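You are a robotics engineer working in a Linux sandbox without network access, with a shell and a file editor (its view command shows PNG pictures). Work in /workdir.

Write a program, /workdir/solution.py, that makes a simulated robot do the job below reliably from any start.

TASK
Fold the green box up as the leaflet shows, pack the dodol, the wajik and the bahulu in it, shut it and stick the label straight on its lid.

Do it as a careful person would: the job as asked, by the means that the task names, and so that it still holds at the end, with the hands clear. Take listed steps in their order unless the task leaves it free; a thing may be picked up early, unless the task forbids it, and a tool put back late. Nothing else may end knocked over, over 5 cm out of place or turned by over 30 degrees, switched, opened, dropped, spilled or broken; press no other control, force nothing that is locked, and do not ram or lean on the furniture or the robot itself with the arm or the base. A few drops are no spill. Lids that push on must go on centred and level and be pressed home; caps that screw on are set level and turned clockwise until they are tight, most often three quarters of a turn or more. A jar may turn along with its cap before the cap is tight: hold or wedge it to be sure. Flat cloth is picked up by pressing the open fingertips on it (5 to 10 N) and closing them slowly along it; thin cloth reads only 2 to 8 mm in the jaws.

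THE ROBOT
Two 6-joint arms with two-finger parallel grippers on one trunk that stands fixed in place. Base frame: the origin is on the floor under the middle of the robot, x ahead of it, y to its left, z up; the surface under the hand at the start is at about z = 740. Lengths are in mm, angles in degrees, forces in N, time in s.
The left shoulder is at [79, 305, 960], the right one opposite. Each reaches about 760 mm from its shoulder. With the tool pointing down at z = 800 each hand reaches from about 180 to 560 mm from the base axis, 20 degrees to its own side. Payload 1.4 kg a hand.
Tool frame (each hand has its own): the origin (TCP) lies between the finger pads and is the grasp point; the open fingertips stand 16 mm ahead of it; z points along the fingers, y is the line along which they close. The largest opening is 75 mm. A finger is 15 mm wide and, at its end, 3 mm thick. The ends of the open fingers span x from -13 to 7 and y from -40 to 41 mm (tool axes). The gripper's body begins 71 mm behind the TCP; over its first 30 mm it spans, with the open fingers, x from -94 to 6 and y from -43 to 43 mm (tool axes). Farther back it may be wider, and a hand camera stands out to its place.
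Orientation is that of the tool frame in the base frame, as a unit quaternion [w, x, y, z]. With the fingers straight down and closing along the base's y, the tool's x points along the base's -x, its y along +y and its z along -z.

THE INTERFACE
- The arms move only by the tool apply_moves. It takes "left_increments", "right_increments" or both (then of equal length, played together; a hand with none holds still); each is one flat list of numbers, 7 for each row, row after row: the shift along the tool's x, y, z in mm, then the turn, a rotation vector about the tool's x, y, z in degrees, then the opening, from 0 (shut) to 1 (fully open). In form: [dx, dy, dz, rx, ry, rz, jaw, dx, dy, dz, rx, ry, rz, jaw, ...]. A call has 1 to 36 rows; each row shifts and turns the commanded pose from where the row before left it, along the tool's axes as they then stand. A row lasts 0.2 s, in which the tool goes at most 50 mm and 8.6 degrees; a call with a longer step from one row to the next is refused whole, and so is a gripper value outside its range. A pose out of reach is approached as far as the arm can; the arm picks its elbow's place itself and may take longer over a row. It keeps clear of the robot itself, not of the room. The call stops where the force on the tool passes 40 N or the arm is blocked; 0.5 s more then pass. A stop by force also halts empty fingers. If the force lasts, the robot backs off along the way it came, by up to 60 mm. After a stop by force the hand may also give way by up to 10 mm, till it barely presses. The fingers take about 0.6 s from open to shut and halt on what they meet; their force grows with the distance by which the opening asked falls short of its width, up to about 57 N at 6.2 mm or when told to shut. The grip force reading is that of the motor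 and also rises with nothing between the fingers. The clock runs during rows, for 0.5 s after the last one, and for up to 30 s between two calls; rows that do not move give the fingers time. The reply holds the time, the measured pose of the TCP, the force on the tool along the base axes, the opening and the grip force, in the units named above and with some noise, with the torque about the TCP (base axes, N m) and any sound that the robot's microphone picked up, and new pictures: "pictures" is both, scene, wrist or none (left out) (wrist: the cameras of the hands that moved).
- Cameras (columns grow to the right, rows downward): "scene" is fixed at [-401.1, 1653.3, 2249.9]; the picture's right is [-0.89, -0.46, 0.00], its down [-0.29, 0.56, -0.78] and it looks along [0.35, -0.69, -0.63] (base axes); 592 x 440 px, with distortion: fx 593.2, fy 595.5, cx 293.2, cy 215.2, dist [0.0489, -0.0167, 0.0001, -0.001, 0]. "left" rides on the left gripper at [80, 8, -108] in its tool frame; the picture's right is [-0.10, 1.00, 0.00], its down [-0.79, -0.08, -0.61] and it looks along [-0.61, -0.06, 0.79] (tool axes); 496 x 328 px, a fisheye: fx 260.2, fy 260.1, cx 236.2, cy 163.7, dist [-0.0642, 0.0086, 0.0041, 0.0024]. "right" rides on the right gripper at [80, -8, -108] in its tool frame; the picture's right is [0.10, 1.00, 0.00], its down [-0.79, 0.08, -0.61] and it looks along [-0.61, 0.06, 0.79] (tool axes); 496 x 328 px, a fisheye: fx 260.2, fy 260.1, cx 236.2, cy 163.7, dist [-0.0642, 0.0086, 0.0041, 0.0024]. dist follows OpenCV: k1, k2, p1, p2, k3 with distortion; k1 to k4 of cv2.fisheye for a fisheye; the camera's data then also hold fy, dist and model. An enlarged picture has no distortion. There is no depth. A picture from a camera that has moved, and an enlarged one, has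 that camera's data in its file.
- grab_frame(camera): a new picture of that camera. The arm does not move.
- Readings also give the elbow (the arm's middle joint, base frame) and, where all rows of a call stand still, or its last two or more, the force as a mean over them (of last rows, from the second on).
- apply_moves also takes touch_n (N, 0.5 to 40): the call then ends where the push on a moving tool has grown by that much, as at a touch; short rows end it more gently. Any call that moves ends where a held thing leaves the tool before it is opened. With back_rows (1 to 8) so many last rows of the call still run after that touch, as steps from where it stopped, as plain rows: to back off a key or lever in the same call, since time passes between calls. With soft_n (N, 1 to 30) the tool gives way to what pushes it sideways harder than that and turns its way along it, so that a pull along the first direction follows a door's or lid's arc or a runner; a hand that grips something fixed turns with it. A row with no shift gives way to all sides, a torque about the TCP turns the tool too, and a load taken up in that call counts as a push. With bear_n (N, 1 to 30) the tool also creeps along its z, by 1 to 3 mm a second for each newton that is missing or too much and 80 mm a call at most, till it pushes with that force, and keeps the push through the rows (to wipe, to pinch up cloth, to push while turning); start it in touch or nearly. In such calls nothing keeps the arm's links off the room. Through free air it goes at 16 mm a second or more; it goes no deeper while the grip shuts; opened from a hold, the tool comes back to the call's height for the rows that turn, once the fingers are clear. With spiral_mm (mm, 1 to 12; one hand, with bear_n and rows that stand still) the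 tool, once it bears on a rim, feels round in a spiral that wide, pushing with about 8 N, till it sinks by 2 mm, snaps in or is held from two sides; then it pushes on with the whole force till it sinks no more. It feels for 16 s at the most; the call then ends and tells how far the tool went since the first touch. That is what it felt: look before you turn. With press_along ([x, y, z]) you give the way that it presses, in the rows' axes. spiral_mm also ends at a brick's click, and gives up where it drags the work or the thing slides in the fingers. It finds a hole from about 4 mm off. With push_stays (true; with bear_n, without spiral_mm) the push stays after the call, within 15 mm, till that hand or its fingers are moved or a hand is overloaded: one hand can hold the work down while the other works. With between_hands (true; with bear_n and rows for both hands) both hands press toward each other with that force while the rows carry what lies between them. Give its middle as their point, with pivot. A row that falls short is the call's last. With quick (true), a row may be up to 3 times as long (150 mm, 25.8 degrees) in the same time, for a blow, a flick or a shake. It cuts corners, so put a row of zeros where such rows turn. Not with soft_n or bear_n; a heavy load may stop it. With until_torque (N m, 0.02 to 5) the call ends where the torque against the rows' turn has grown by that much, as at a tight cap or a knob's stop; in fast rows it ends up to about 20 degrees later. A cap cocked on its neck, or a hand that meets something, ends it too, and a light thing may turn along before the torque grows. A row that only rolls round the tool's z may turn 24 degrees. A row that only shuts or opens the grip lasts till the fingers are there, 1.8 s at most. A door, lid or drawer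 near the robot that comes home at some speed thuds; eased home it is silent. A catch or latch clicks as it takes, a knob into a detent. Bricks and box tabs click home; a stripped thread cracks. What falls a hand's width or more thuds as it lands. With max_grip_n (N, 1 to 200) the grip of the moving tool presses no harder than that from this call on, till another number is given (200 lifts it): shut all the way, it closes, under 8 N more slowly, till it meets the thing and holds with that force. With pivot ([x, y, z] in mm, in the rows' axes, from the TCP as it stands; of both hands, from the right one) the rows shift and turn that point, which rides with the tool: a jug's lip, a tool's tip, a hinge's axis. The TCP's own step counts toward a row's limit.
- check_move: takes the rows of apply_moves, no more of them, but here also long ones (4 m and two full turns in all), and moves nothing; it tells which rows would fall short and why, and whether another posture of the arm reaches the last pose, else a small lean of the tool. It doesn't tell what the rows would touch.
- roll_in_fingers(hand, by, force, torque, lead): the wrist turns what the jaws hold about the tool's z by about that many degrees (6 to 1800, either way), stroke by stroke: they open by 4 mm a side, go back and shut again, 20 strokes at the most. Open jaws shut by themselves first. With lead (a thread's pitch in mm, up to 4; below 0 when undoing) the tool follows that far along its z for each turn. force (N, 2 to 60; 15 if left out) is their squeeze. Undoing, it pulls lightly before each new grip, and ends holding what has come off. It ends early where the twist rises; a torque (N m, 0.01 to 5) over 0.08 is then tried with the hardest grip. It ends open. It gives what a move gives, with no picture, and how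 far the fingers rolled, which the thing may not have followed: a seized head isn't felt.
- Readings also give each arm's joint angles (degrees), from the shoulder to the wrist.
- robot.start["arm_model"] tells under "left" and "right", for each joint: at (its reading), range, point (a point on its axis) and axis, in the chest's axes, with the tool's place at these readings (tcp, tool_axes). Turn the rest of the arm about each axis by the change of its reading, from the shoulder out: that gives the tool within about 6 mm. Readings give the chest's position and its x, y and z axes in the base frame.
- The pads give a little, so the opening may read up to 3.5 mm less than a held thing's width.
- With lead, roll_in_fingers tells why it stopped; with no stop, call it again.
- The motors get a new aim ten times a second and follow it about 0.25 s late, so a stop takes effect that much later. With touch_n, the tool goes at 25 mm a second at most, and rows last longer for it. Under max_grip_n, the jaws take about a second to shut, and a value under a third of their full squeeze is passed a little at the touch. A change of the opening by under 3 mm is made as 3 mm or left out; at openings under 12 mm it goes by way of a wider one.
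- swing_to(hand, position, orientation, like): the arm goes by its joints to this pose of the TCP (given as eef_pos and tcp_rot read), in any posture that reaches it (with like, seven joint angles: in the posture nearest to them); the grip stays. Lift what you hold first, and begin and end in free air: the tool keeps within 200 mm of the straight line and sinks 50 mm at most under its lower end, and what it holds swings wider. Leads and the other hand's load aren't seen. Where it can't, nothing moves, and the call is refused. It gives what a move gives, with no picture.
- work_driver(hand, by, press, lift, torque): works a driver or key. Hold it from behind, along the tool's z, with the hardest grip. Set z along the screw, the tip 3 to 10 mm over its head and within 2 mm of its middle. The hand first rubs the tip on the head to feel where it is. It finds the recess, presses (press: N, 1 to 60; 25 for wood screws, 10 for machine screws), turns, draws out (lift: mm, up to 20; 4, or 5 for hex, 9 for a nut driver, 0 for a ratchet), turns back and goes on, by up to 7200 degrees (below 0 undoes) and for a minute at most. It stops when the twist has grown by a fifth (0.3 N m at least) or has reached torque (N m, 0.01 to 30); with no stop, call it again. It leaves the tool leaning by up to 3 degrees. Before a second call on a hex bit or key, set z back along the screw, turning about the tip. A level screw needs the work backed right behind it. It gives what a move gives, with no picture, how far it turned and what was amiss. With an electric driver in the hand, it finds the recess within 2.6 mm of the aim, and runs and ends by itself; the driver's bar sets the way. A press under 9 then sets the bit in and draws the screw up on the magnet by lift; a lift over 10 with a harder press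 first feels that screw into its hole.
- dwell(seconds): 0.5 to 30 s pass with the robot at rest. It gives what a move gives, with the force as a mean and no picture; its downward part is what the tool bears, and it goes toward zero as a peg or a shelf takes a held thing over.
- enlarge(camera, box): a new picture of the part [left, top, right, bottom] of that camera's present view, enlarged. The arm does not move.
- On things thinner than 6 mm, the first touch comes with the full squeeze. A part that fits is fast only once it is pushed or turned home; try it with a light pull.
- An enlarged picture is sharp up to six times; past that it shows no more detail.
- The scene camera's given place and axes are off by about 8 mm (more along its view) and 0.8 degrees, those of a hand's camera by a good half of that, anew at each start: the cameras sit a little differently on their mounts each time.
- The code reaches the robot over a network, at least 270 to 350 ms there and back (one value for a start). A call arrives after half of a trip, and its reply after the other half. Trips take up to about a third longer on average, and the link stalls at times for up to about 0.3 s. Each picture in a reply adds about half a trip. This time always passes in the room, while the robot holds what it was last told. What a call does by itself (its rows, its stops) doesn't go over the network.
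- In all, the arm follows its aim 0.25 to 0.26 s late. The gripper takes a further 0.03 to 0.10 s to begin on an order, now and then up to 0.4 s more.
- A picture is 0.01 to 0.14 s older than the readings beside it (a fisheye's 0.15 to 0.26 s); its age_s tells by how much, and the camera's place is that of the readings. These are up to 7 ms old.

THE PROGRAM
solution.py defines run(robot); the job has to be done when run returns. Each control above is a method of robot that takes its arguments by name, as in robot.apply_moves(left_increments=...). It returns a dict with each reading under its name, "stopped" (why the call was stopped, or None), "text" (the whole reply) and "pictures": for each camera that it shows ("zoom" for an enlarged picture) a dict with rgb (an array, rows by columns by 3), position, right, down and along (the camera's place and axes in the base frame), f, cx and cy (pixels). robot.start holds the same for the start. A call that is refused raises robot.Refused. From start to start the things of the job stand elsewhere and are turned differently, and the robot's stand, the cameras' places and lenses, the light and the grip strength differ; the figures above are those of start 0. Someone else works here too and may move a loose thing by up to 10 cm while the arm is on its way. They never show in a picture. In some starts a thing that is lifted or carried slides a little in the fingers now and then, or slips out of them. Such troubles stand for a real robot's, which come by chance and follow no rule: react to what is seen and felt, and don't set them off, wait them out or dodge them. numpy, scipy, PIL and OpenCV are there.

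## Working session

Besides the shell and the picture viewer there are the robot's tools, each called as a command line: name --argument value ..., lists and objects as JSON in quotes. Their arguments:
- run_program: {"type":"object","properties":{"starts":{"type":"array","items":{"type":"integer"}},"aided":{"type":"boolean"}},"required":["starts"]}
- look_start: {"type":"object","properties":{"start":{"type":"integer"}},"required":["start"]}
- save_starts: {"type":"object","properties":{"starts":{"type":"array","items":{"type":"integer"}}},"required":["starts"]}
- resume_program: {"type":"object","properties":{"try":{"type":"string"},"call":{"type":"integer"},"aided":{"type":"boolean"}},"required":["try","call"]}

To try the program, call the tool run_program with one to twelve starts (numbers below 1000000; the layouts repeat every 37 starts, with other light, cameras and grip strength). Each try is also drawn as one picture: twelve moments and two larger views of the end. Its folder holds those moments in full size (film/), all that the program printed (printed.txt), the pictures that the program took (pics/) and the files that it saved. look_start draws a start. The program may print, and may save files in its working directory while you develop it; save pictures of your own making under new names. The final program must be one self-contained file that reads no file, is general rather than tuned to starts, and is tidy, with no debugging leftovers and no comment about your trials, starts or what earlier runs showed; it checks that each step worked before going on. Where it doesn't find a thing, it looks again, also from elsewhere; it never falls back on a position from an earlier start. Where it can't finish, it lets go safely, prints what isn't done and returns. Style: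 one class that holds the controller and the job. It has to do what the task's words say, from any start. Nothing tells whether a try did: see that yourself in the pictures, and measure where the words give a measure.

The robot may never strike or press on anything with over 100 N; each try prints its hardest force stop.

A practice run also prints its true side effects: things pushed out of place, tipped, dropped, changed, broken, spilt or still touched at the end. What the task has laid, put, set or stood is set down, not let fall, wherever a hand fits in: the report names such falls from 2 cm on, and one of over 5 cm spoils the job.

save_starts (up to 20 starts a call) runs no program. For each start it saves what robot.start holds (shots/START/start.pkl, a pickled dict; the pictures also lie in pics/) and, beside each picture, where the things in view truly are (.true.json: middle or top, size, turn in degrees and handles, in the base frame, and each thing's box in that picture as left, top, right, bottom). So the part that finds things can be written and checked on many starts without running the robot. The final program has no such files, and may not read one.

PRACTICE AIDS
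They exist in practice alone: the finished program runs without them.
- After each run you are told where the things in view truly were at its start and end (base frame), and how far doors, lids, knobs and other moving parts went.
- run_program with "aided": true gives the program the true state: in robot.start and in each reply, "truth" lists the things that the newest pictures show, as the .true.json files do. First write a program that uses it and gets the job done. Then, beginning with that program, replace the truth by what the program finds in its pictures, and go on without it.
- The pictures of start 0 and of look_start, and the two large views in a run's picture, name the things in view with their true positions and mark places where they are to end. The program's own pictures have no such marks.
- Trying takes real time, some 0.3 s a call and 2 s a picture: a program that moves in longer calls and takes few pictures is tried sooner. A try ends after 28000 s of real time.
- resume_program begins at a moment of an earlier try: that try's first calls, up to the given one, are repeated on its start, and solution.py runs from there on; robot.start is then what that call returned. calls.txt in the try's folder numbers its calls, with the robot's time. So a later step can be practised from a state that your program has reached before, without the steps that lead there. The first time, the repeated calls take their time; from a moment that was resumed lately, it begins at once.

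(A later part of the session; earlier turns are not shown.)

```bash
cd /workdir; cat src/20_vision.py
```

```text
    # ---------------------------------------------------------------- the box's shape

    def build_blank(self):
        """The panels, and points along their cut edges and creases."""
        table = dict(MIDDLE_PANELS)
        for h in HANDS:
            for name, (parent, crease, outline) in SIDE_PANELS.items():
                table[f"{h} {name}"] = (f"{h} {parent}" if parent in SIDE_PANELS else parent, -SIDE[h] * X, crease,
                                        (np.array(outline) * (-SIDE[h], 1))[::-SIDE[h]])
        floor = np.array([(-1, -1), (1, -1), (1, 1), (-1, 1)]) * (FLOOR_X, FLOOR_Y)
        self.panels = {"floor": SimpleNamespace(parent=None, outline=floor, line=["floor"])}
        for name, (parent, way, crease, outline) in table.items():
            self.panels[name] = SimpleNamespace(
                parent=parent, way=way, hinge=way * crease + Z * HALF_CARD, axis=np.cross(way, Z),
                outline=np.array(outline, float), line=self.panels[parent].line + [name])
        names = list(self.panels)
        lines = [("floor", "floor", (np.array(SLOT) * (sx, sy))[::sx * sy]) for sx in (1, -1) for sy in (1, -1)]
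        for name, panel in self.panels.items():
            hull = cv2.convexHull(panel.outline.astype(np.float32))[:, 0]
            panel.normals = unit(np.roll(hull, -1, 0) - hull) @ [[0, -1], [1, 0]]
            panel.limits = dot(panel.normals, hull)
            panel.length = norm(panel.outline[0] - panel.outline[-1])
            if panel.parent:
                lines += [(name, name, panel.outline[[-1, 0]]), (panel.parent, name, panel.outline[[0, -1]])]
            if panel.parent and name not in ("back", "lid"):
                lines.append((name, "floor", panel.outline))
        rows = []
        for name, crease, line in lines:
            points, ways = dotted(line, 5.0)
            for point, way in zip(points, ways):
                inside = [p for p in self.panels.values() if p.parent == name and crease == "floor"
                          and abs(point @ p.way[:2] - p.hinge @ p.way) < 2.5]
                if not inside or name == "floor":
                    rows.append((*point, way[1], -way[0], names.index(name), names.index(crease)))
        rows = np.array(rows)
        self.edges = SimpleNamespace(points=np.c_[rows[:, :2], np.full(len(rows), HALF_CARD)],
                                     normals=np.c_[rows[:, 2:4], np.zeros(len(rows))],
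                                     panel=rows[:, 4].astype(int), crease=rows[:, 5].astype(int))
        self.moved_by = np.array([[other in panel.line[1:] for other in names] for panel in self.panels.values()])

    def folded(self, angles=None):
        """Each panel's motion from the flat blank to its place at these crease angles."""
        angles = {**self.angles, **(angles or {})}
        poses = {"floor": np.eye(4)}
        for name, panel in list(self.panels.items())[1:]:
            poses[name] = poses[panel.parent] @ swing(panel.hinge, panel.axis, angles[name])
        return poses

    @property
    def box(self):
        return planar(*self.box_places[-1])

    def hidden(self, eye, points, poses, balls):
        """Which points (box frame) the box itself or an arm hides from the eye."""
        sights = points - eye
        length = norm(sights)
        out = np.zeros(len(points), bool)
        for panel, place in zip(self.panels.values(), poses):
            start, ways = carry(inv(place), eye), sights @ place[:3, :3]
            t = (HALF_CARD - start[2]) / np.where(abs(ways[:, 2]) < 1e-6, 1e-6, ways[:, 2])
            hits = start[:2] + ways[:, :2] * t[:, None]
            out |= (t > 0) & ((1 - t) * length > 1.5) & (hits @ panel.normals.T < panel.limits + 0.5).all(1)
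        centres, radii = balls[0] - eye, balls[1]
        far = norm(centres)
        along = (sights / length[:, None]) @ centres.T
        near = far ** 2 - along ** 2 < (radii + 1.5 + 0.02 * far) ** 2
        return out | (near & (along > 0) & (along < length[:, None] + radii) & (far > 40)).any(1)

    def edge_points(self, eye, angles):
        """The edges of the faces that are turned toward the eye, in the box frame."""
        poses = np.array(list(self.folded(angles).values()))
        e, own = self.edges, poses[self.edges.panel]
        middle = (own[:, :3, :3] @ e.points[..., None])[..., 0] + own[:, :3, 3]
        outward, up = (own[:, :3, :3] @ e.normals[..., None])[..., 0], own[:, :3, 2]
        facing = dot(unit(eye - middle), up)
        fold = np.array([{**self.angles, **angles}[name] for name in self.panels])[e.crease]
        side = np.sign(facing)
        mitre = np.clip(-side * np.tan(np.radians(fold) / 2), -2, 0.6)
        points = middle + HALF_CARD * (up * side[:, None] + outward * mitre[:, None])
        usable = (abs(facing) > 0.15) & ((e.crease == 0) | (fold > 25))
        return points, outward, up, usable, poses

    # ---------------------------------------------------------------- seeing the box

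    def shoot(self, h):
        """A new view of a hand's camera. The things that it shows are noted."""
        self.reply = {**self.reply, **self.robot.grab_frame(camera=h)}
        view = self.prepare(h, self.reply["pictures"][h])
        view.found = {} if self.arms[h].white is None else self.notice(view)
        return view

    def prepare(self, h, camera):
        """A picture with what the fitting needs: where the arms are in it, and the part that they leave free."""
        rgb = cv2.GaussianBlur(camera["rgb"].astype(np.float32), (0, 0), 0.6)
        view = SimpleNamespace(hand=h, camera=camera, rgb=rgb, green=rgb[..., 1] - rgb[..., 0], light=rgb.mean(2),
                               q=self.joints(h), free=np.ones(rgb.shape[:2], np.uint8))
        view.balls = carry(inv(self.eye(view)), np.vstack([self.true_balls(k, self.joints(k), self.width(k)) for k in HANDS]))
        for centre, radius, pixel in zip(view.balls, np.tile(self.radii, 2), project(camera, view.balls)):
            if norm(centre) > 40 and centre[2] > 0:
                size = camera["f"] * np.arcsin(min(0.99, (radius + 3) / norm(centre))) + 3
                cv2.circle(view.free, tuple(pixel.astype(int)), int(size), 0, -1)
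        return view

    def eye(self, view, learnt=None):
        """The true pose of the camera that took a view."""
        a = self.arms[view.hand]
        learnt = a.learnt if learnt is None else learnt
        return self.true_pose(a, view.q, learnt) @ a.mount @ motion(learnt[12:18])

    def find_edges(self, view, eye, angles, reach):
        """Looks across each visible edge of the model for the edge in the picture."""
        points, outward, up, usable, poses = self.edge_points(eye[:3, 3], angles)
        local = inv(eye)
        pixels = project(view.camera, carry(local, points))
        height, width = view.light.shape
        usable &= (abs(pixels - (width / 2, height / 2)) < (width / 2 - 4, height / 2 - 4)).all(1)
        usable &= unit(carry(local, points))[:, 2] > 0.55
        index = np.flatnonzero(usable)
        index = index[~self.hidden(eye[:3, 3], points[index], poses, (carry(eye, view.balls), np.tile(self.radii, 2)))]
        points, outward, pixels = points[index], outward[index], pixels[index]
        across = unit(project(view.camera, carry(local, points + np.cross(up[index], outward))) - pixels)[:, ::-1] * (1, -1)
        across *= np.sign(dot(project(view.camera, carry(local, points + outward)) - pixels, across))[:, None]
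        offsets = np.arange(-reach - 3.5, reach + 3.6, 0.5)
        line = pixels[:, None] + across[:, None] * offsets[:, None]
        green, light = sample(view.green, line), sample(view.light, line)
        inside, beyond = green[:, :-10], green[:, 10:]
        is_green = inside > 0.17 * light[:, :-10] + 3
        colour = (green[:, 3:-7] - green[:, 7:-3]) / np.maximum(inside, 8)
        shade = abs(light[:, 3:-7] - light[:, 7:-3]) / (light[:, :-10] + light[:, 10:] + 10) * 2
        on_green = (beyond > 0.17 * light[:, 10:] + 3) & (np.minimum(green[:, 7:-3], green[:, 8:-2]) > 0.15 * light[:, 7:-3])
        found, strength = peak(is_green * np.where(on_green, np.minimum(shade * 1.5, shade * 0.3 + 0.2), colour),
                               offsets[5:-5], reach)
        return SimpleNamespace(index=index, points=points, across=across, target=pixels + across * found[:, None],
                               off=found, strength=strength, poses=poses)

    def fit_box(self, view, eye, guess, spread, reaches):
        """Fits the camera's pose (box frame) and the creases to a view.

        spread: how far the box (shift, yaw) and the camera (turn, shift) may be off.
        """
        names, free = list(self.panels), self.unsure
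        columns = [names.index(name) for name in free]
        prior = np.r_[spread[0], spread[0], spread[1], [spread[2]] * 3, [spread[3]] * 3, list(free.values())] ** -2.0
        x, start = np.zeros(len(prior)), eye

        def state():
            return (inv(planar(*x[:3], 0)) @ start @ motion(x[3:9]),
                    {name: guess.get(name, self.angles[name]) + d for name, d in zip(free, x[9:])})

        for reach in reaches:
            eye, angles = state()
            e = self.find_edges(view, eye, angles, reach)
            good = e.strength > 0.14
            index, points, across, off = e.index[good], e.points[good], e.across[good], e.off[good]
            local = carry(inv(eye), points)
            slope = np.stack([dot(project(view.camera, local + d * 0.1) - project(view.camera, local), across) * 10
                              for d in np.eye(3)], -1)
            in_box = slope @ eye[:3, :3].T
            parts = [in_box[:, :2], np.radians(np.cross(points, in_box)[:, 2:]),
                     -np.radians(np.cross(local, slope)), -slope]
            for name, column in zip(free, columns):
                panel, place = self.panels[name], e.poses[column]
                parts.append((np.radians(np.cross(points - carry(place, panel.hinge), in_box) @ (place[:3, :3] @ panel.axis))
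                              * self.moved_by[self.edges.panel[index], column])[:, None])
            jacobian, change = np.hstack(parts), np.zeros(len(x))
            trust = np.clip(e.strength[good] / 0.5, 0.25, 1) ** 2 * np.where(self.edges.crease[index] > 0, 0.3, 1)
            for scale in (reach, reach / 2, reach / 3, reach / 4, reach / 4):
                weight = trust / (1 + ((off - jacobian @ change) / scale) ** 2) ** 2 / max(1, reach / 2) ** 2
                normal, pull = jacobian.T @ (jacobian * weight[:, None]), jacobian.T @ (weight * off)
                change = np.linalg.solve(normal + np.diag(prior), pull - prior * x)
            x = x + change
        eye, angles = state()
        normal, pull = normal[3:, 3:], pull[3:] - normal[3:] @ change
        creases = np.linalg.inv(normal[6:, 6:] + np.diag(prior[9:]))
        hit = np.zeros(len(e.index), bool)
        hit[good] = abs(off - jacobian @ change) < 1.3
        doubt = np.diag(np.linalg.inv(jacobian.T @ (jacobian * weight[:, None]) + np.diag(prior))) ** 0.5
        return SimpleNamespace(
            eye=eye, angles=angles, moved=x[:3], doubt=dict(zip(free, doubt[9:])), place_doubt=doubt[:3],
            hits=hit.sum(), share=hit.mean() if len(hit) else 0.0, score=hit.sum() - 0.7 * (~hit).sum(), edges=e, hit=hit,
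            seen={name: hit[(self.edges.panel[e.index] == k) & (self.edges.crease[e.index] == 0)] for k, name in enumerate(names)},
            normal=normal[:6, :6] - normal[:6, 6:] @ creases @ normal[6:, :6],
            pull=pull[:6] - normal[:6, 6:] @ creases @ (pull[6:] - prior[9:] * x[9:]))

    def scan(self, view, fit, name):
        """Tries a crease at all its angles, and fits the box anew with the best one."""
        def score(angle):
            e = self.find_edges(view, fit.eye, {**fit.angles, name: angle}, 3)
            return (1.7 * (e.strength > 0.14) * np.exp(-(e.off / 2.2) ** 2) - 0.7).sum()

        best = max(range(-3 if name == "lid" else -45, 115, 3), key=score)
        new = self.fit_box(view, fit.eye, {**fit.angles, name: best}, (3, 1, 0.5, 2), (4, 3, 2, 2))
        return new if new.score > fit.score + 8 and new.seen[name].sum() > max(9, 0.6 * len(new.seen[name])) else fit

    # ---------------------------------------------------------------- learning the arms

    def fit_mount(self, view):
        """Finds how the camera sits on the open hand, from the fingers' outline."""
        h = view.hand
        a = self.arms[h]
        points, ways = (np.vstack(v) * (1, SIDE[h], 1) for v in zip(*(dotted(np.array(line, float), 2.5)
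                                                                     for line in GRIPPER_OUTLINE)))
        image = view.rgb[..., 1]
        dark = np.median(image[-38:-13, 170:330])
        x, prior = np.zeros(6), ARM_SPREAD[12:18] ** -2.0

        def pixels(x, ahead=0.0):
            return project(view.camera, carry(inv(a.mount @ motion(x)), points + ways * ahead))

        for reach in (24, 18, 12, 8, 4, 2, 2):
            here = pixels(x)
            across = unit(pixels(x, 0.2) - here)[:, ::-1] * (SIDE[h], -SIDE[h])
            offsets = np.arange(-reach - 4, reach + 4.1, 0.5)
            line = sample(image, here[:, None] + across[:, None] * offsets[:, None])
            off, strength = peak((line[:, 8:-4] - line[:, 4:-8]) * (line[:, :-12] < dark * 1.6)
                                 * (line[:, 12:] > 1.35 * line[:, :-12]), offsets[6:-6], reach)
            jacobian = np.stack([dot(pixels(x + d * 0.01) - here, across) * 100 for d in np.eye(6)], -1)
            change = np.zeros(6)
            for scale in (reach, reach / 2, reach / 4, reach / 4):
                weight = (strength > 12) / (1 + ((off - jacobian @ change) / scale) ** 2) ** 2 / max(1, reach / 2) ** 2
                normal = jacobian.T @ (jacobian * weight[:, None]) + np.diag(prior)
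                change = np.linalg.solve(normal, jacobian.T @ (weight * off) - prior * x)
            x = x + change
        if (weight > 0.5).mean() < 0.55:
            return False
        a.mean[12:18] = a.learnt[12:18] = x
        a.weight[12:18, 12:18] = np.linalg.inv(np.linalg.inv(normal) + np.diag([0.05] * 3 + [0.3] * 3) ** 2)
        return True

    def look_errors(self, looks):
        """How far the model is off at some looks of one hand, its slopes, and the unknowns that these belong to."""
        h, size = looks[0].hand, len(ARM_MEAN)
        many = SimpleNamespace(hand=h, **{k: np.array([getattr(look, k) for look in looks])
                                          for k in ("q", "eye", "place")})
        places = np.array(self.box_places)[many.place]

        def error(d):
            return six(inv(planar(*(places + d[size:]).T) @ many.eye) @ self.eye(many, self.arms[h].learnt + d[:size]))

        off = error(np.zeros(size + 3))
        slopes = np.stack([(error(d * 0.01) - off) * 100 for d in np.eye(size + 3)], -1)
        return off, slopes, [np.r_[np.arange(size) + HANDS.index(h) * size, 2 * size + 3 * k + np.arange(3)]
                             for k in many.place]

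    def remember(self, view, fit):
        """Keeps what a fit tells about the camera's pose over the box, and learns from it."""
        soften = np.linalg.inv(np.eye(6) + fit.normal * LOOK_NOISE ** 2)
        look = SimpleNamespace(hand=view.hand, q=view.q, eye=fit.eye, place=len(self.box_places) - 1,
                               normal=soften @ fit.normal, pull=soften @ fit.pull)
        if self.looks and not self.touched:
            off, slope, index = (v[0] for v in self.look_errors([look]))
            noise = np.linalg.inv(look.normal + 1e-4 * np.eye(6))
            off = off - noise @ look.pull
            self.touched = off @ np.linalg.solve(slope @ self.doubt[np.ix_(index, index)] @ slope.T + noise, off) > 60
        if self.touched:
            place = self.eye(view) @ inv(fit.eye)
            self.box_places.append(np.r_[place[:2, 3], heading(place)])
            look.place, self.touched = look.place + 1, False
        self.looks.append(look)
        self.adjust()

    def adjust(self, rounds=2):
        """Finds the arms' errors and the box's places that agree best with all the looks."""
        size = len(ARM_MEAN)
        for _ in range(rounds):
            normal = np.diag(np.r_[np.zeros(2 * size), np.full(3 * len(self.box_places), 1e-3)])
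            pull = np.zeros(len(normal))
            for i, (h, a) in enumerate(self.arms.items()):
                own = np.arange(size) + i * size
                normal[np.ix_(own, own)] += a.weight
                pull[own] -= a.weight @ (a.learnt - a.mean)
                looks = [look for look in self.looks if look.hand == h]
                for look, off, slope, index in zip(looks, *self.look_errors(looks)) if looks else ():
                    force = look.pull - look.normal @ off
                    look.misfit = force @ np.linalg.solve(look.normal + 1e-3 * np.eye(6), force)
                    trust = 1 / (1 + look.misfit / 40) if len(looks) > 4 else 1
                    normal[np.ix_(index, index)] += trust * slope.T @ look.normal @ slope
                    pull[index] += trust * slope.T @ force
            change = np.linalg.solve(normal, pull)
            for i, a in enumerate(self.arms.values()):
                a.learnt = a.learnt + change[i * size:(i + 1) * size]
            self.box_places = list(self.box_places + change[2 * size:].reshape(-1, 3))
        self.doubt = np.linalg.inv(normal)
        for a in self.arms.values():
            a.goal = self.true_pose(a, a.q, a.learnt)

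    def look(self, h, view=None, guesses=({},)):
        """Looks at the box and updates its place and its creases. Returns the fit if the box was seen."""
        view, fits = view or self.shoot(h), []
        known = sum(look.hand == h for look in self.looks) > 4
        fine, wide = (6, 4, 3, 2, 2), (20, 16, 12, 8, 5, 3, 2, 2)

        def starts():
            if known:
                yield self.box, guesses, (3, 1, 0.5, 2), fine if len(guesses) == 1 else wide[2:]
            if self.box_places:
                yield self.box, guesses, (15, 4, 0.7, 3) if known else (20, 5, 4, 20), wide
            for guess in guesses[:2]:
                for place in [] if any(fit.share > 0.6 for fit in fits) else self.spot_box(view, guess):
                    yield place, [guess], (20, 6, 0.7, 3) if known else (25, 6, 4, 20), wide

        for place, shapes, spread, reaches in starts():
            fits += [self.fit_box(view, inv(place) @ self.eye(view), guess, spread, reaches) for guess in shapes]
            if self.box_places and max(fit.share for fit in fits) > 0.7:
                break
        fit = max(fits, key=lambda fit: fit.score, default=None)
        for name, doubt in self.unsure.items() if fit and known else ():
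            if doubt > 2 and "top" not in name and fit.seen[name].sum() < 0.5 * len(fit.seen[name]) - 2:
                fit = self.scan(view, fit, name)
        if fit is None or fit.hits < 50 or fit.share < 0.45:
            return None
        for name, doubt in fit.doubt.items():
            self.angles[name], self.unsure[name] = fit.angles[name], min(self.unsure[name], max(1.5 * doubt, 1.0))
        self.remember(view, fit)
        return fit

    def vantages(self, h, target, far=(190, 290), count=500, tilt=32, high=0.27):
        """Free poses in which a hand's camera looks down on a point, and how far the arm has to go for each."""
        a = self.arms[h]
        turns = (spin(self.random.uniform(-tilt, tilt, (count, 3)) * (1, 1, 0), 1.0)
                 @ spin(Z, self.random.uniform(-180, 180, count)) @ spin(Y, 180))
        goals = placed(turns, target, carry(a.mount, unit((0, -high, 1)) * self.random.uniform(*far, (count, 1))))
        q, spare = self.motor_angles(h, goals)
        goals, q = goals[spare > 5], q[spare > 5]
        body = self.body(h, q, OPEN)
        good = np.minimum(self.room(body), self.gap(body[:, 1], self.box_slabs())) > 14
        good &= goals[:, 2, 3] > TABLE + 45
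        return goals[good], norm((q[good] - a.q) * (2, 2, 1.5, 1, 1, 0.7))

    def in_sight(self, h, goal, points, poses):
        """Which points (box frame) the camera of an open hand would see from a pose."""
        eye = inv(self.box) @ goal @ self.arms[h].mount
        local = carry(inv(eye), points)
        seen = (abs(project(self.robot.start["pictures"][h], local) - (248, 150)) < (230, 140)).all(1) & (local[:, 2] > 0)
        hand = self.hand_balls(h, inv(self.box) @ goal, OPEN), self.radii[:len(self.hand)]
        seen[seen] = ~self.hidden(eye[:3, 3], points[seen], poses, hand)
        return seen

    def insight(self, h, goal, names):
        """How well a hand's camera would see, from a pose, the worst of some creases and the box as a whole."""
        eye = inv(self.box) @ goal @ self.arms[h].mount
        points, outward, up, usable, poses = self.edge_points(eye[:3, 3], {})
        usable[usable] = self.in_sight(h, goal, points[usable], poses)
        ways = points - eye[:3, 3]
        across = unit(np.cross(np.cross(up, outward), ways)) / norm(ways)[:, None]
        seen = [usable.sum() / 130]
        for name in names:
            k, panel = list(self.panels).index(name), self.panels[name]
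            moves = np.cross(poses[k, :3, :3] @ panel.axis, points - carry(poses[k], panel.hinge))
            seen.append(norm(dot(moves, across) * usable * self.moved_by[self.edges.panel, k]) / 0.6)
        return min(*seen, 1.2)

    def inspect(self, h, after, disturbed=(), mishaps=()):
        """Finds out how the creases stand that a step should have brought to these angles."""
        after = {name: angle for name, angle in after.items() if name in self.panels}
        before = {name: self.angles[name] for name in after}
        guesses = [{name: before[name] + (after[name] - before[name]) * t for name in after} for t in (1, 0, 0.55, 1.25)]
        guesses[2:] = mishaps or guesses[2:]
        self.angles.update(after)
        self.unsure.update({name: max(self.unsure[name], 2.5) for name in self.unsure if abs(self.angles[name]) > 8})
        names = [name for name in after if "top" not in name]
        self.unsure.update({**dict.fromkeys(disturbed, 7.0), **dict.fromkeys(after, 3.0), **dict.fromkeys(names, 12.0)})
        middle = np.mean([carry(self.folded()[name], [*self.panels[name].outline.mean(0), 0]) for name in ["floor", *names]], 0)
        for attempt in range(9):
            hand = h if attempt % 3 < 2 else OTHER[h]
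            if attempt or self.insight(hand, self.arms[hand].goal, names) < 0.7:
                goals, far = self.vantages(hand, carry(self.box, middle), (190, 290) if attempt < 2 else (250, 380))
                near = np.argsort(far + (far < 35 * bool(attempt)) * 500)[:30]
                if not len(near):
                    continue
                best = max(near, key=lambda k: self.insight(hand, goals[k], names) - far[k] / 400 + self.random.uniform(0, 0.1))
                with suppress(Snag):
                    self.reach(hand, goals[best], OPEN)
            fit = self.look(hand, guesses=guesses if after else ({},))
            if fit and all(fit.doubt[name] < 4 + 5 * ("inner" in name) and fit.seen[name].sum() >= 0.4 * len(fit.seen[name]) for name in names):
                return True
            self.unsure.update(dict.fromkeys(names, 12.0))
        return False

    def calibrate(self, h, count):
        """Looks at the flat blank from postures that differ widely. Returns the views."""
        a, n, views = self.arms[h], 3000, []
        tips = np.c_[self.random.uniform(220, 470, n), self.box[1, 3] + self.random.uniform(-240, 240, n),
                     TABLE + self.random.uniform(95, 190, n)]
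        goals = pose(spin(np.c_[self.random.uniform(-42, 42, (n, 2)), np.zeros(n)], 1.0)
                     @ spin(Z, self.random.uniform(-180, 180, n)) @ spin(Y, 180.0), tips)
        q, spare = self.motor_angles(h, goals)
        goals, q = goals[spare > 8], q[spare > 8]
        local = carry(inv(goals @ a.mount) @ self.box, self.edges.points[::6])
        pixels = project(self.robot.start["pictures"][h], local)
        good = (((pixels > 10) & (pixels < (485, 230))).all(-1) & (local[..., 2] > 0)).mean(-1) > 0.55
        body = self.body(h, q[good], OPEN)
        good[good] = np.minimum(self.room(body), self.apart(body, self.stance(OTHER[h]))) > 25
        goals, q = goals[good], q[good] * (2, 2, 1.5, 1, 1, 0.5)
        chosen = [norm(q - q.mean(0)).argmax()]
        while len(chosen) < min(count, len(q)):
            chosen.append(norm(q[:, None] - q[chosen]).min(1).argmax())
        while chosen:
            nearest = min(chosen, key=lambda k: norm(q[k] - a.q * (2, 2, 1.5, 1, 1, 0.5)))
            chosen.remove(nearest)
            with suppress(Snag):
                self.travel(h, goals[nearest], OPEN)
                views.append(self.shoot(h))
                self.look(h, views[-1])
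        return views

    def spot_box(self, view, angles):
        """Poses at which the box, as it is folded, covers the green of a view."""
        red, green, blue = np.moveaxis(view.rgb, -1, 0)
        evidence = np.where((green > 1.25 * red + 4) & (green > 1.08 * blue + 3), 1.0, -1.0) * view.free
        grid = np.stack(choices(np.arange(-225, 230, 25.0), np.arange(-105, 280, 25.0), [HALF_CARD]), -1)
        points = np.vstack([carry(fold, grid[(grid[:, :2] @ panel.normals.T < panel.limits).all(1)])
                            for panel, fold in zip(self.panels.values(), self.folded(angles).values())])
        known = len(self.looks) > 8
        middle, spread = (self.box_places[-1], np.array([130, 130, 35])) if known else ((380, 0, 0), np.array([250, 330, 180]))
        places = middle + spread * self.random.uniform(-1, 1, (3000 if known else 9000, 3))
        for size in (24, 16, 10, 6, 4):
            local = carry(inv(self.eye(view)) @ planar(*places.T), points)
            pixels = project(view.camera, local).astype(np.float32)
            scores = (cv2.remap(evidence, pixels[..., 0], pixels[..., 1], cv2.INTER_NEAREST) * (local[..., 2] > 0)).sum(1)
            best = []
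            while len(best) < 4 and scores.max() > 15:
                best.append(places[scores.argmax()])
                scores[norm(wrap((places - best[-1]) * (0.25, 0.25, 1))) < 18] = 0
            if not best:
                return []
            places = np.vstack([best, np.repeat(best, 250, 0) + self.random.normal(0, size, (250 * len(best), 3)) * (1, 1, 0.4)])
        return [planar(*place) for place in best]
```

```bash
cd /workdir; cat > /tmp/e1.py <<'E'
from ed import edit
edit('40_fold.py', ('force=0.35 * Y * max', 'force=0.3 * Y * max'),
 (('        step.after, step.palm, step.lag =', '        return self.steadied(step, side)\n\n    def roll('), '''        step.palm, step.lag, step.disturbs = palm, lag, ["front", "back", side + " front ear", side + " back ear"]
        step.home = {outer: 90, side + " top": 81, name: 99, **dict.fromkeys(step.disturbs, 88)}
        step.after, *step.mishaps = ({outer: a, side + " top": top, name: bent}
                                     for a, top, bent in ((51, 35, 72), (51, 10, 68), (85, 45, 87), (90, 81, 99)))
'''),
 ('''            self.press_tabs(job)
''', '''            self.press_tabs(job)
        if self.clicks:
            self.angles.update(job.step.home)
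            job.step.after = job.step.mishaps = {}
'''))
E
PYTHONPATH=. python3 /tmp/e1.py
cat >> ex/res.py <<'E'
def _press_tabs(s, job):
    s.watch = job.hand
    try: Packer.press_tabs(s, job)
    finally: s.watch = None
    say('TABS', job.step.title, 'clicks', s.clicks, 't', s.reply['t'])
    if not s.clicks: s.count[job.step.title] = s.count.get(job.step.title, 0) + NOCLICK
NOCLICK = 0.5
def _wait(s, seconds):
    Packer.wait(s, seconds)
    if vars(s).get('watch'): s.state(f'wait{seconds}', s.watch)
Dev.press_tabs, Dev.wait = _press_tabs, _wait
E
cat > ex/x9.py <<'E'
LIMIT, REPEAT, NOCLICK = 1900, 2.9, 3
def run(robot):
    p = resumed(robot, '/workdir/runs/028_start13/ck19_call234.pkl'); p.clicks = 0; p.count = {}
    try: experiment(p, 1)
    except Exception: say(traceback.format_exc())
    p.dump()
E
cat mk.sh; ./mk.sh x9; timeout 500 python3 smoke.py runs/028_start13/ck19_call234.pkl 900 2>&1 | tail -30 | cut -c1-200
```

```text
#!/bin/bash
# mk.sh [experiment]: builds solution.py
cd /workdir
if [ -z "$1" ]; then cat src/*.py > solution.py; elif [ $1 = x2 ]; then cat src/[0-8]*.py ex/dev.py ex/x2.py ex/res.py > solution.py; else cat src/[0-8]*.py ex/dev.py ex/x2.py ex/res.py ex/$1.py > solution.py; fi
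python3 -m pyflakes solution.py 2>/dev/null; python3 -c "import ast;ast.parse(open('solution.py').read())"
```

```bash
cd /workdir; cat smoke.py; cat st.sh; ls -t /tmp/smoke* 2>/dev/null | head
```

```text
"""smoke.py ckfile : runs solution.py against an ideal fake robot (exceptions only)"""
import sys, os, pickle, numpy as np
from scipy.spatial.transform import Rotation as R
state, start, truth, n = pickle.load(open(sys.argv[1], 'rb')); N = sys.argv[1].split('start')[1].split('/')[0]
os.makedirs(f'/workdir/sim/out/smoke_start{N}', exist_ok=True); os.chdir(f'/workdir/sim/out/smoke_start{N}')
class Fake:
    Refused = RuntimeError
    def __init__(s): s.r = dict(state['reply']); s.r['pictures'] = {**start['pictures'], 'zoom': start['pictures']['scene']}; s.start = s.r; s.r['stopped'] = None
    def apply_moves(s, **k):
        s.r = dict(s.r)
        for h in ('left', 'right'):
            rows = np.reshape(k.get(h + '_increments', []), (-1, 7)); w, x, y, z = s.r[h + '_tcp_rot']; q = R.from_quat([x, y, z, w]); p = np.array(s.r[h + '_eef_pos'])
            for row in rows:
                assert 0 <= row[6] <= 1; p = p + q.apply(row[:3]); q = q * R.from_rotvec(row[3:6], degrees=True); s.r[h + '_grip_width'] = max(2, row[6] * 75)
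            s.r[h + '_eef_pos'] = p; s.r[h + '_tcp_rot'] = q.as_quat()[[3, 0, 1, 2]]
        s.r['t'] += 1; return s.r
    def __getattr__(s, k): return lambda **kw: s.r
G = {}; exec(open('/workdir/solution.py').read(), G); G['run'](Fake()); print(open('out.txt').read()[-int(sys.argv[2]) if len(sys.argv) > 2 else -1500:])
#!/bin/bash
# st.sh start steps: a short stand-in run of solution.py
cd /workdir; cp solution.py /tmp/keep.py; echo "STEPS = ${2:-3}" >> solution.py; timeout 400 python3 sim/go.py $1; cp /tmp/keep.py solution.py
grep -v '  look' sim/out/run_start$1/out.txt | cut -c1-150 | tail -${3:-6}
```

```bash
cd /workdir; cut -c1-160 sim/out/smoke_start13/out.txt | head -30; wc -l sim/out/smoke_start13/out.txt; grep -c Traceback sim/out/smoke_start13/out.txt; grep -E "^(===|steps|SNAG)" sim/out/smoke_start13/out.txt | cut -c1-120 | head -30
```

```text
steps 20 fold
=== slide by front by left t=778.2 cost -33 along [  0.   0. -10.] box [ 464.7  -57.1 -102.2] to [444.4 -40.3 -86.2]
  look left [237] NONE 0.5s
[238] pinch t=781.2 | l tip[-78.9 -67.    5.1] err[ -6.9 -12.9 -29.6] F[-0.3 -0.7 -0.7] w2 g0 B464,-62,742,-103,0 lfe=74.2 liw=53.7 llw=0.6 low=49.7 rbe=67.9 rf
[240] leave t=783.2 | l tip[-72.  -56.7  56.5] err[-0.  -2.6 -3.6] F[-0.4 -0.6 -0.7] w34.0 g0 B464,-62,742,-103,0 lfe=74.2 liw=53.7 llw=0.6 low=49.7 rbe=67.9 rf
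  look left [241] NONE 0.9s
  look left [243] NONE 1.0s
  look right [246] NONE 1.8s
  look left [248] NONE 1.6s
  look left [250] NONE 1.8s
  look right [252] NONE 1.4s
  look left [254] NONE 1.7s
  look left [257] NONE 2.0s
  look right [260] NONE 1.6s
   INSPECT False {'place': array([-21.7,  15.3,  15.7])}
  look left [261] NONE 0.3s
steps 21 fold
=== slide by front by left t=794.2 cost -33 along [  0.   0. -10.] box [ 466.1  -55.7 -101.9] to [466.1 -40.6 -77.9]
  look left [264] NONE 0.1s
[265] pinch t=797.2 | l tip[-78.9 -66.9   5.1] err[ -6.9 -12.8 -29.6] F[-0.3 -0.7 -0.7] w2 g0 B464,-62,742,-103,0 lfe=74.2 liw=53.7 llw=0.6 low=49.7 rbe=67.9 rf
[267] leave t=799.2 | l tip[-74.5 -54.2  56.3] err[-2.5 -0.1 -3.8] F[-0.5 -0.5 -0.7] w34.0 g0 B464,-62,742,-103,0 lfe=74.2 liw=53.7 llw=0.6 low=49.7 rbe=67.9 rf
  look left [268] NONE 0.8s
  look left [270] NONE 1.3s
  look right [273] NONE 2.0s
  look left [275] NONE 1.4s
  look left [277] NONE 1.1s
  look right [279] NONE 1.5s
  look left [281] NONE 1.3s
  look left [283] NONE 0.9s
  look right [285] NONE 1.3s
461 sim/out/smoke_start13/out.txt
0
steps 20 fold
=== slide by front by left t=778.2 cost -33 along [  0.   0. -10.] box [ 464.7  -57.1 -102.2] to [444.4 -40.3 -86.2]
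steps 21 fold
=== slide by front by left t=794.2 cost -33 along [  0.   0. -10.] box [ 466.1  -55.7 -101.9] to [466.1 -40.6 -77.9]
steps 22 fold
=== slide by front by left t=808.2 cost -33 along [  0.   0. -10.] box [ 466.1  -55.7 -101.9] to [425.9 -19.  -85.9]
steps 23 fold
=== slide by front by right t=823.2 cost -33 along [  0.   0. -10.] box [ 466.1  -55.7 -101.9] to [506.6  -2.2 -69.9]
steps 24 fold
=== slide by front by right t=838.2 cost -33 along [  0.   0. -10.] box [ 466.1  -55.7 -101.9] to [527.2  -3.7 -61.9]
steps 25 fold
=== slide by front by right t=854.2 cost -33 along [  0.   0. -10.] box [ 466.1  -55.7 -101.9] to [506.6  17.8 -69.9]
steps 26 fold
=== slide by front by left t=870.2 cost -33 along [  0.   0. -10.] box [ 466.1  -55.7 -101.9] to [ 366.1  -95.7 -101.9]
steps 27 fold
=== slide by front by left t=884.2 cost -33 along [  0.   0. -10.] box [ 466.1  -55.7 -101.9] to [425.9 -79.  -85.9]
steps 28 fold
=== slide by front by left t=899.2 cost -33 along [  0.   0. -10.] box [ 466.1  -55.7 -101.9] to [466.6 -62.2 -69.9]
steps 29 fold
=== slide by front by left t=914.2 cost -33 along [  0.   0. -10.] box [ 466.1  -55.7 -101.9] to [425.9 -37.3 -93.9]
steps 30 fold
=== slide by front by left t=928.2 cost -33 along [  0.   0. -10.] box [ 466.1  -55.7 -101.9] to [425.9 -37.3 -93.9]
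steps 31 fold
=== slide by front by left t=941.2 cost -33 along [  0.   0. -10.] box [ 466.1  -55.7 -101.9] to [446.1 -40.6 -77.9]
steps 32 fold
=== slide by front by left t=956.2 cost -33 along [  0.   0. -10.] box [ 466.1  -55.7 -101.9] to [425.9 -39.  -85.9]
steps 33 fold
=== slide by front by left t=971.2 cost -33 along [  0.   0. -10.] box [ 466.1  -55.7 -101.9] to [466.1 -40.6 -77.9]
steps 34 fold
=== slide by front by left t=987.2 cost -33 along [  0.   0. -10.] box [ 466.1  -55.7 -101.9] to [425.9 -59.  -85.9]
```

```bash
cd /workdir && ls && wc -l src/*.py && cat ex/x9.py && cat ex/res.py
```

```text
an1.py
an10.py
an11.py
an12.py
an2.py
an20.py
an3.py
an4.py
an5.py
an6.py
an7.py
an8.py
an9.py
an9.txt
blk.py
cal9.pkl
ck.sh
ckl.py
cl.sh
diag.py
dr.sh
dry.py
e1.py
e10.py
e11.py
e2.py
e3.py
e4.py
e5.py
e6.py
e7.py
e8.py
e9.py
ed.py
ex
feas.py
lay.py
lib0.py
lib1.py
m1.py
m2.py
m3.py
m4.py
m5.py
m6.py
m6b.py
m7.py
m8.py
many.sh
maps.py
maps2.py
mk.sh
mont.py
pics
pst.py
runs
sh.sh
shots
sim
sm.sh
smoke.py
solution.py
src
src_027
src_old026
src_pre_e2
st.sh
start0
stat.py
t1.py
t2.py
t3.py
t4.py
t5.py
t6.py
t7.py
t8.py
v
vis0.py
vw.py
   157 src/00_head.py
   119 src/01_const.py
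   254 src/10_arm.py
   168 src/15_room.py
   429 src/20_vision.py
   171 src/25_things.py
   288 src/30_plan.py
   471 src/40_fold.py
   412 src/50_pack.py
    61 src/60_work.py
     4 src/99_run.py
  2534 total
LIMIT, REPEAT, NOCLICK = 1900, 2.9, 3
def run(robot):
    p = resumed(robot, '/workdir/runs/028_start13/ck19_call234.pkl'); p.clicks = 0; p.count = {}
    try: experiment(p, 1)
    except Exception: say(traceback.format_exc())
    p.dump()
def resumed(robot, path):
    state, start, truth, n = pickle.load(open(path, 'rb'))
    p = Dev.__new__(Dev); p.__dict__.update(state); p.robot = Spy(robot); p.robot.start, p.robot.n = start, n; p.robot.truth = {**truth, **p.robot.truth}
    return p
def _press_tabs(s, job):
    s.watch = job.hand
    try: Packer.press_tabs(s, job)
    finally: s.watch = None
    say('TABS', job.step.title, 'clicks', s.clicks, 't', s.reply['t'])
    if not s.clicks: s.count[job.step.title] = s.count.get(job.step.title, 0) + NOCLICK
NOCLICK = 0.5
def _wait(s, seconds):
    Packer.wait(s, seconds)
    if vars(s).get('watch'): s.state(f'wait{seconds}', s.watch)
Dev.press_tabs, Dev.wait = _press_tabs, _wait
```

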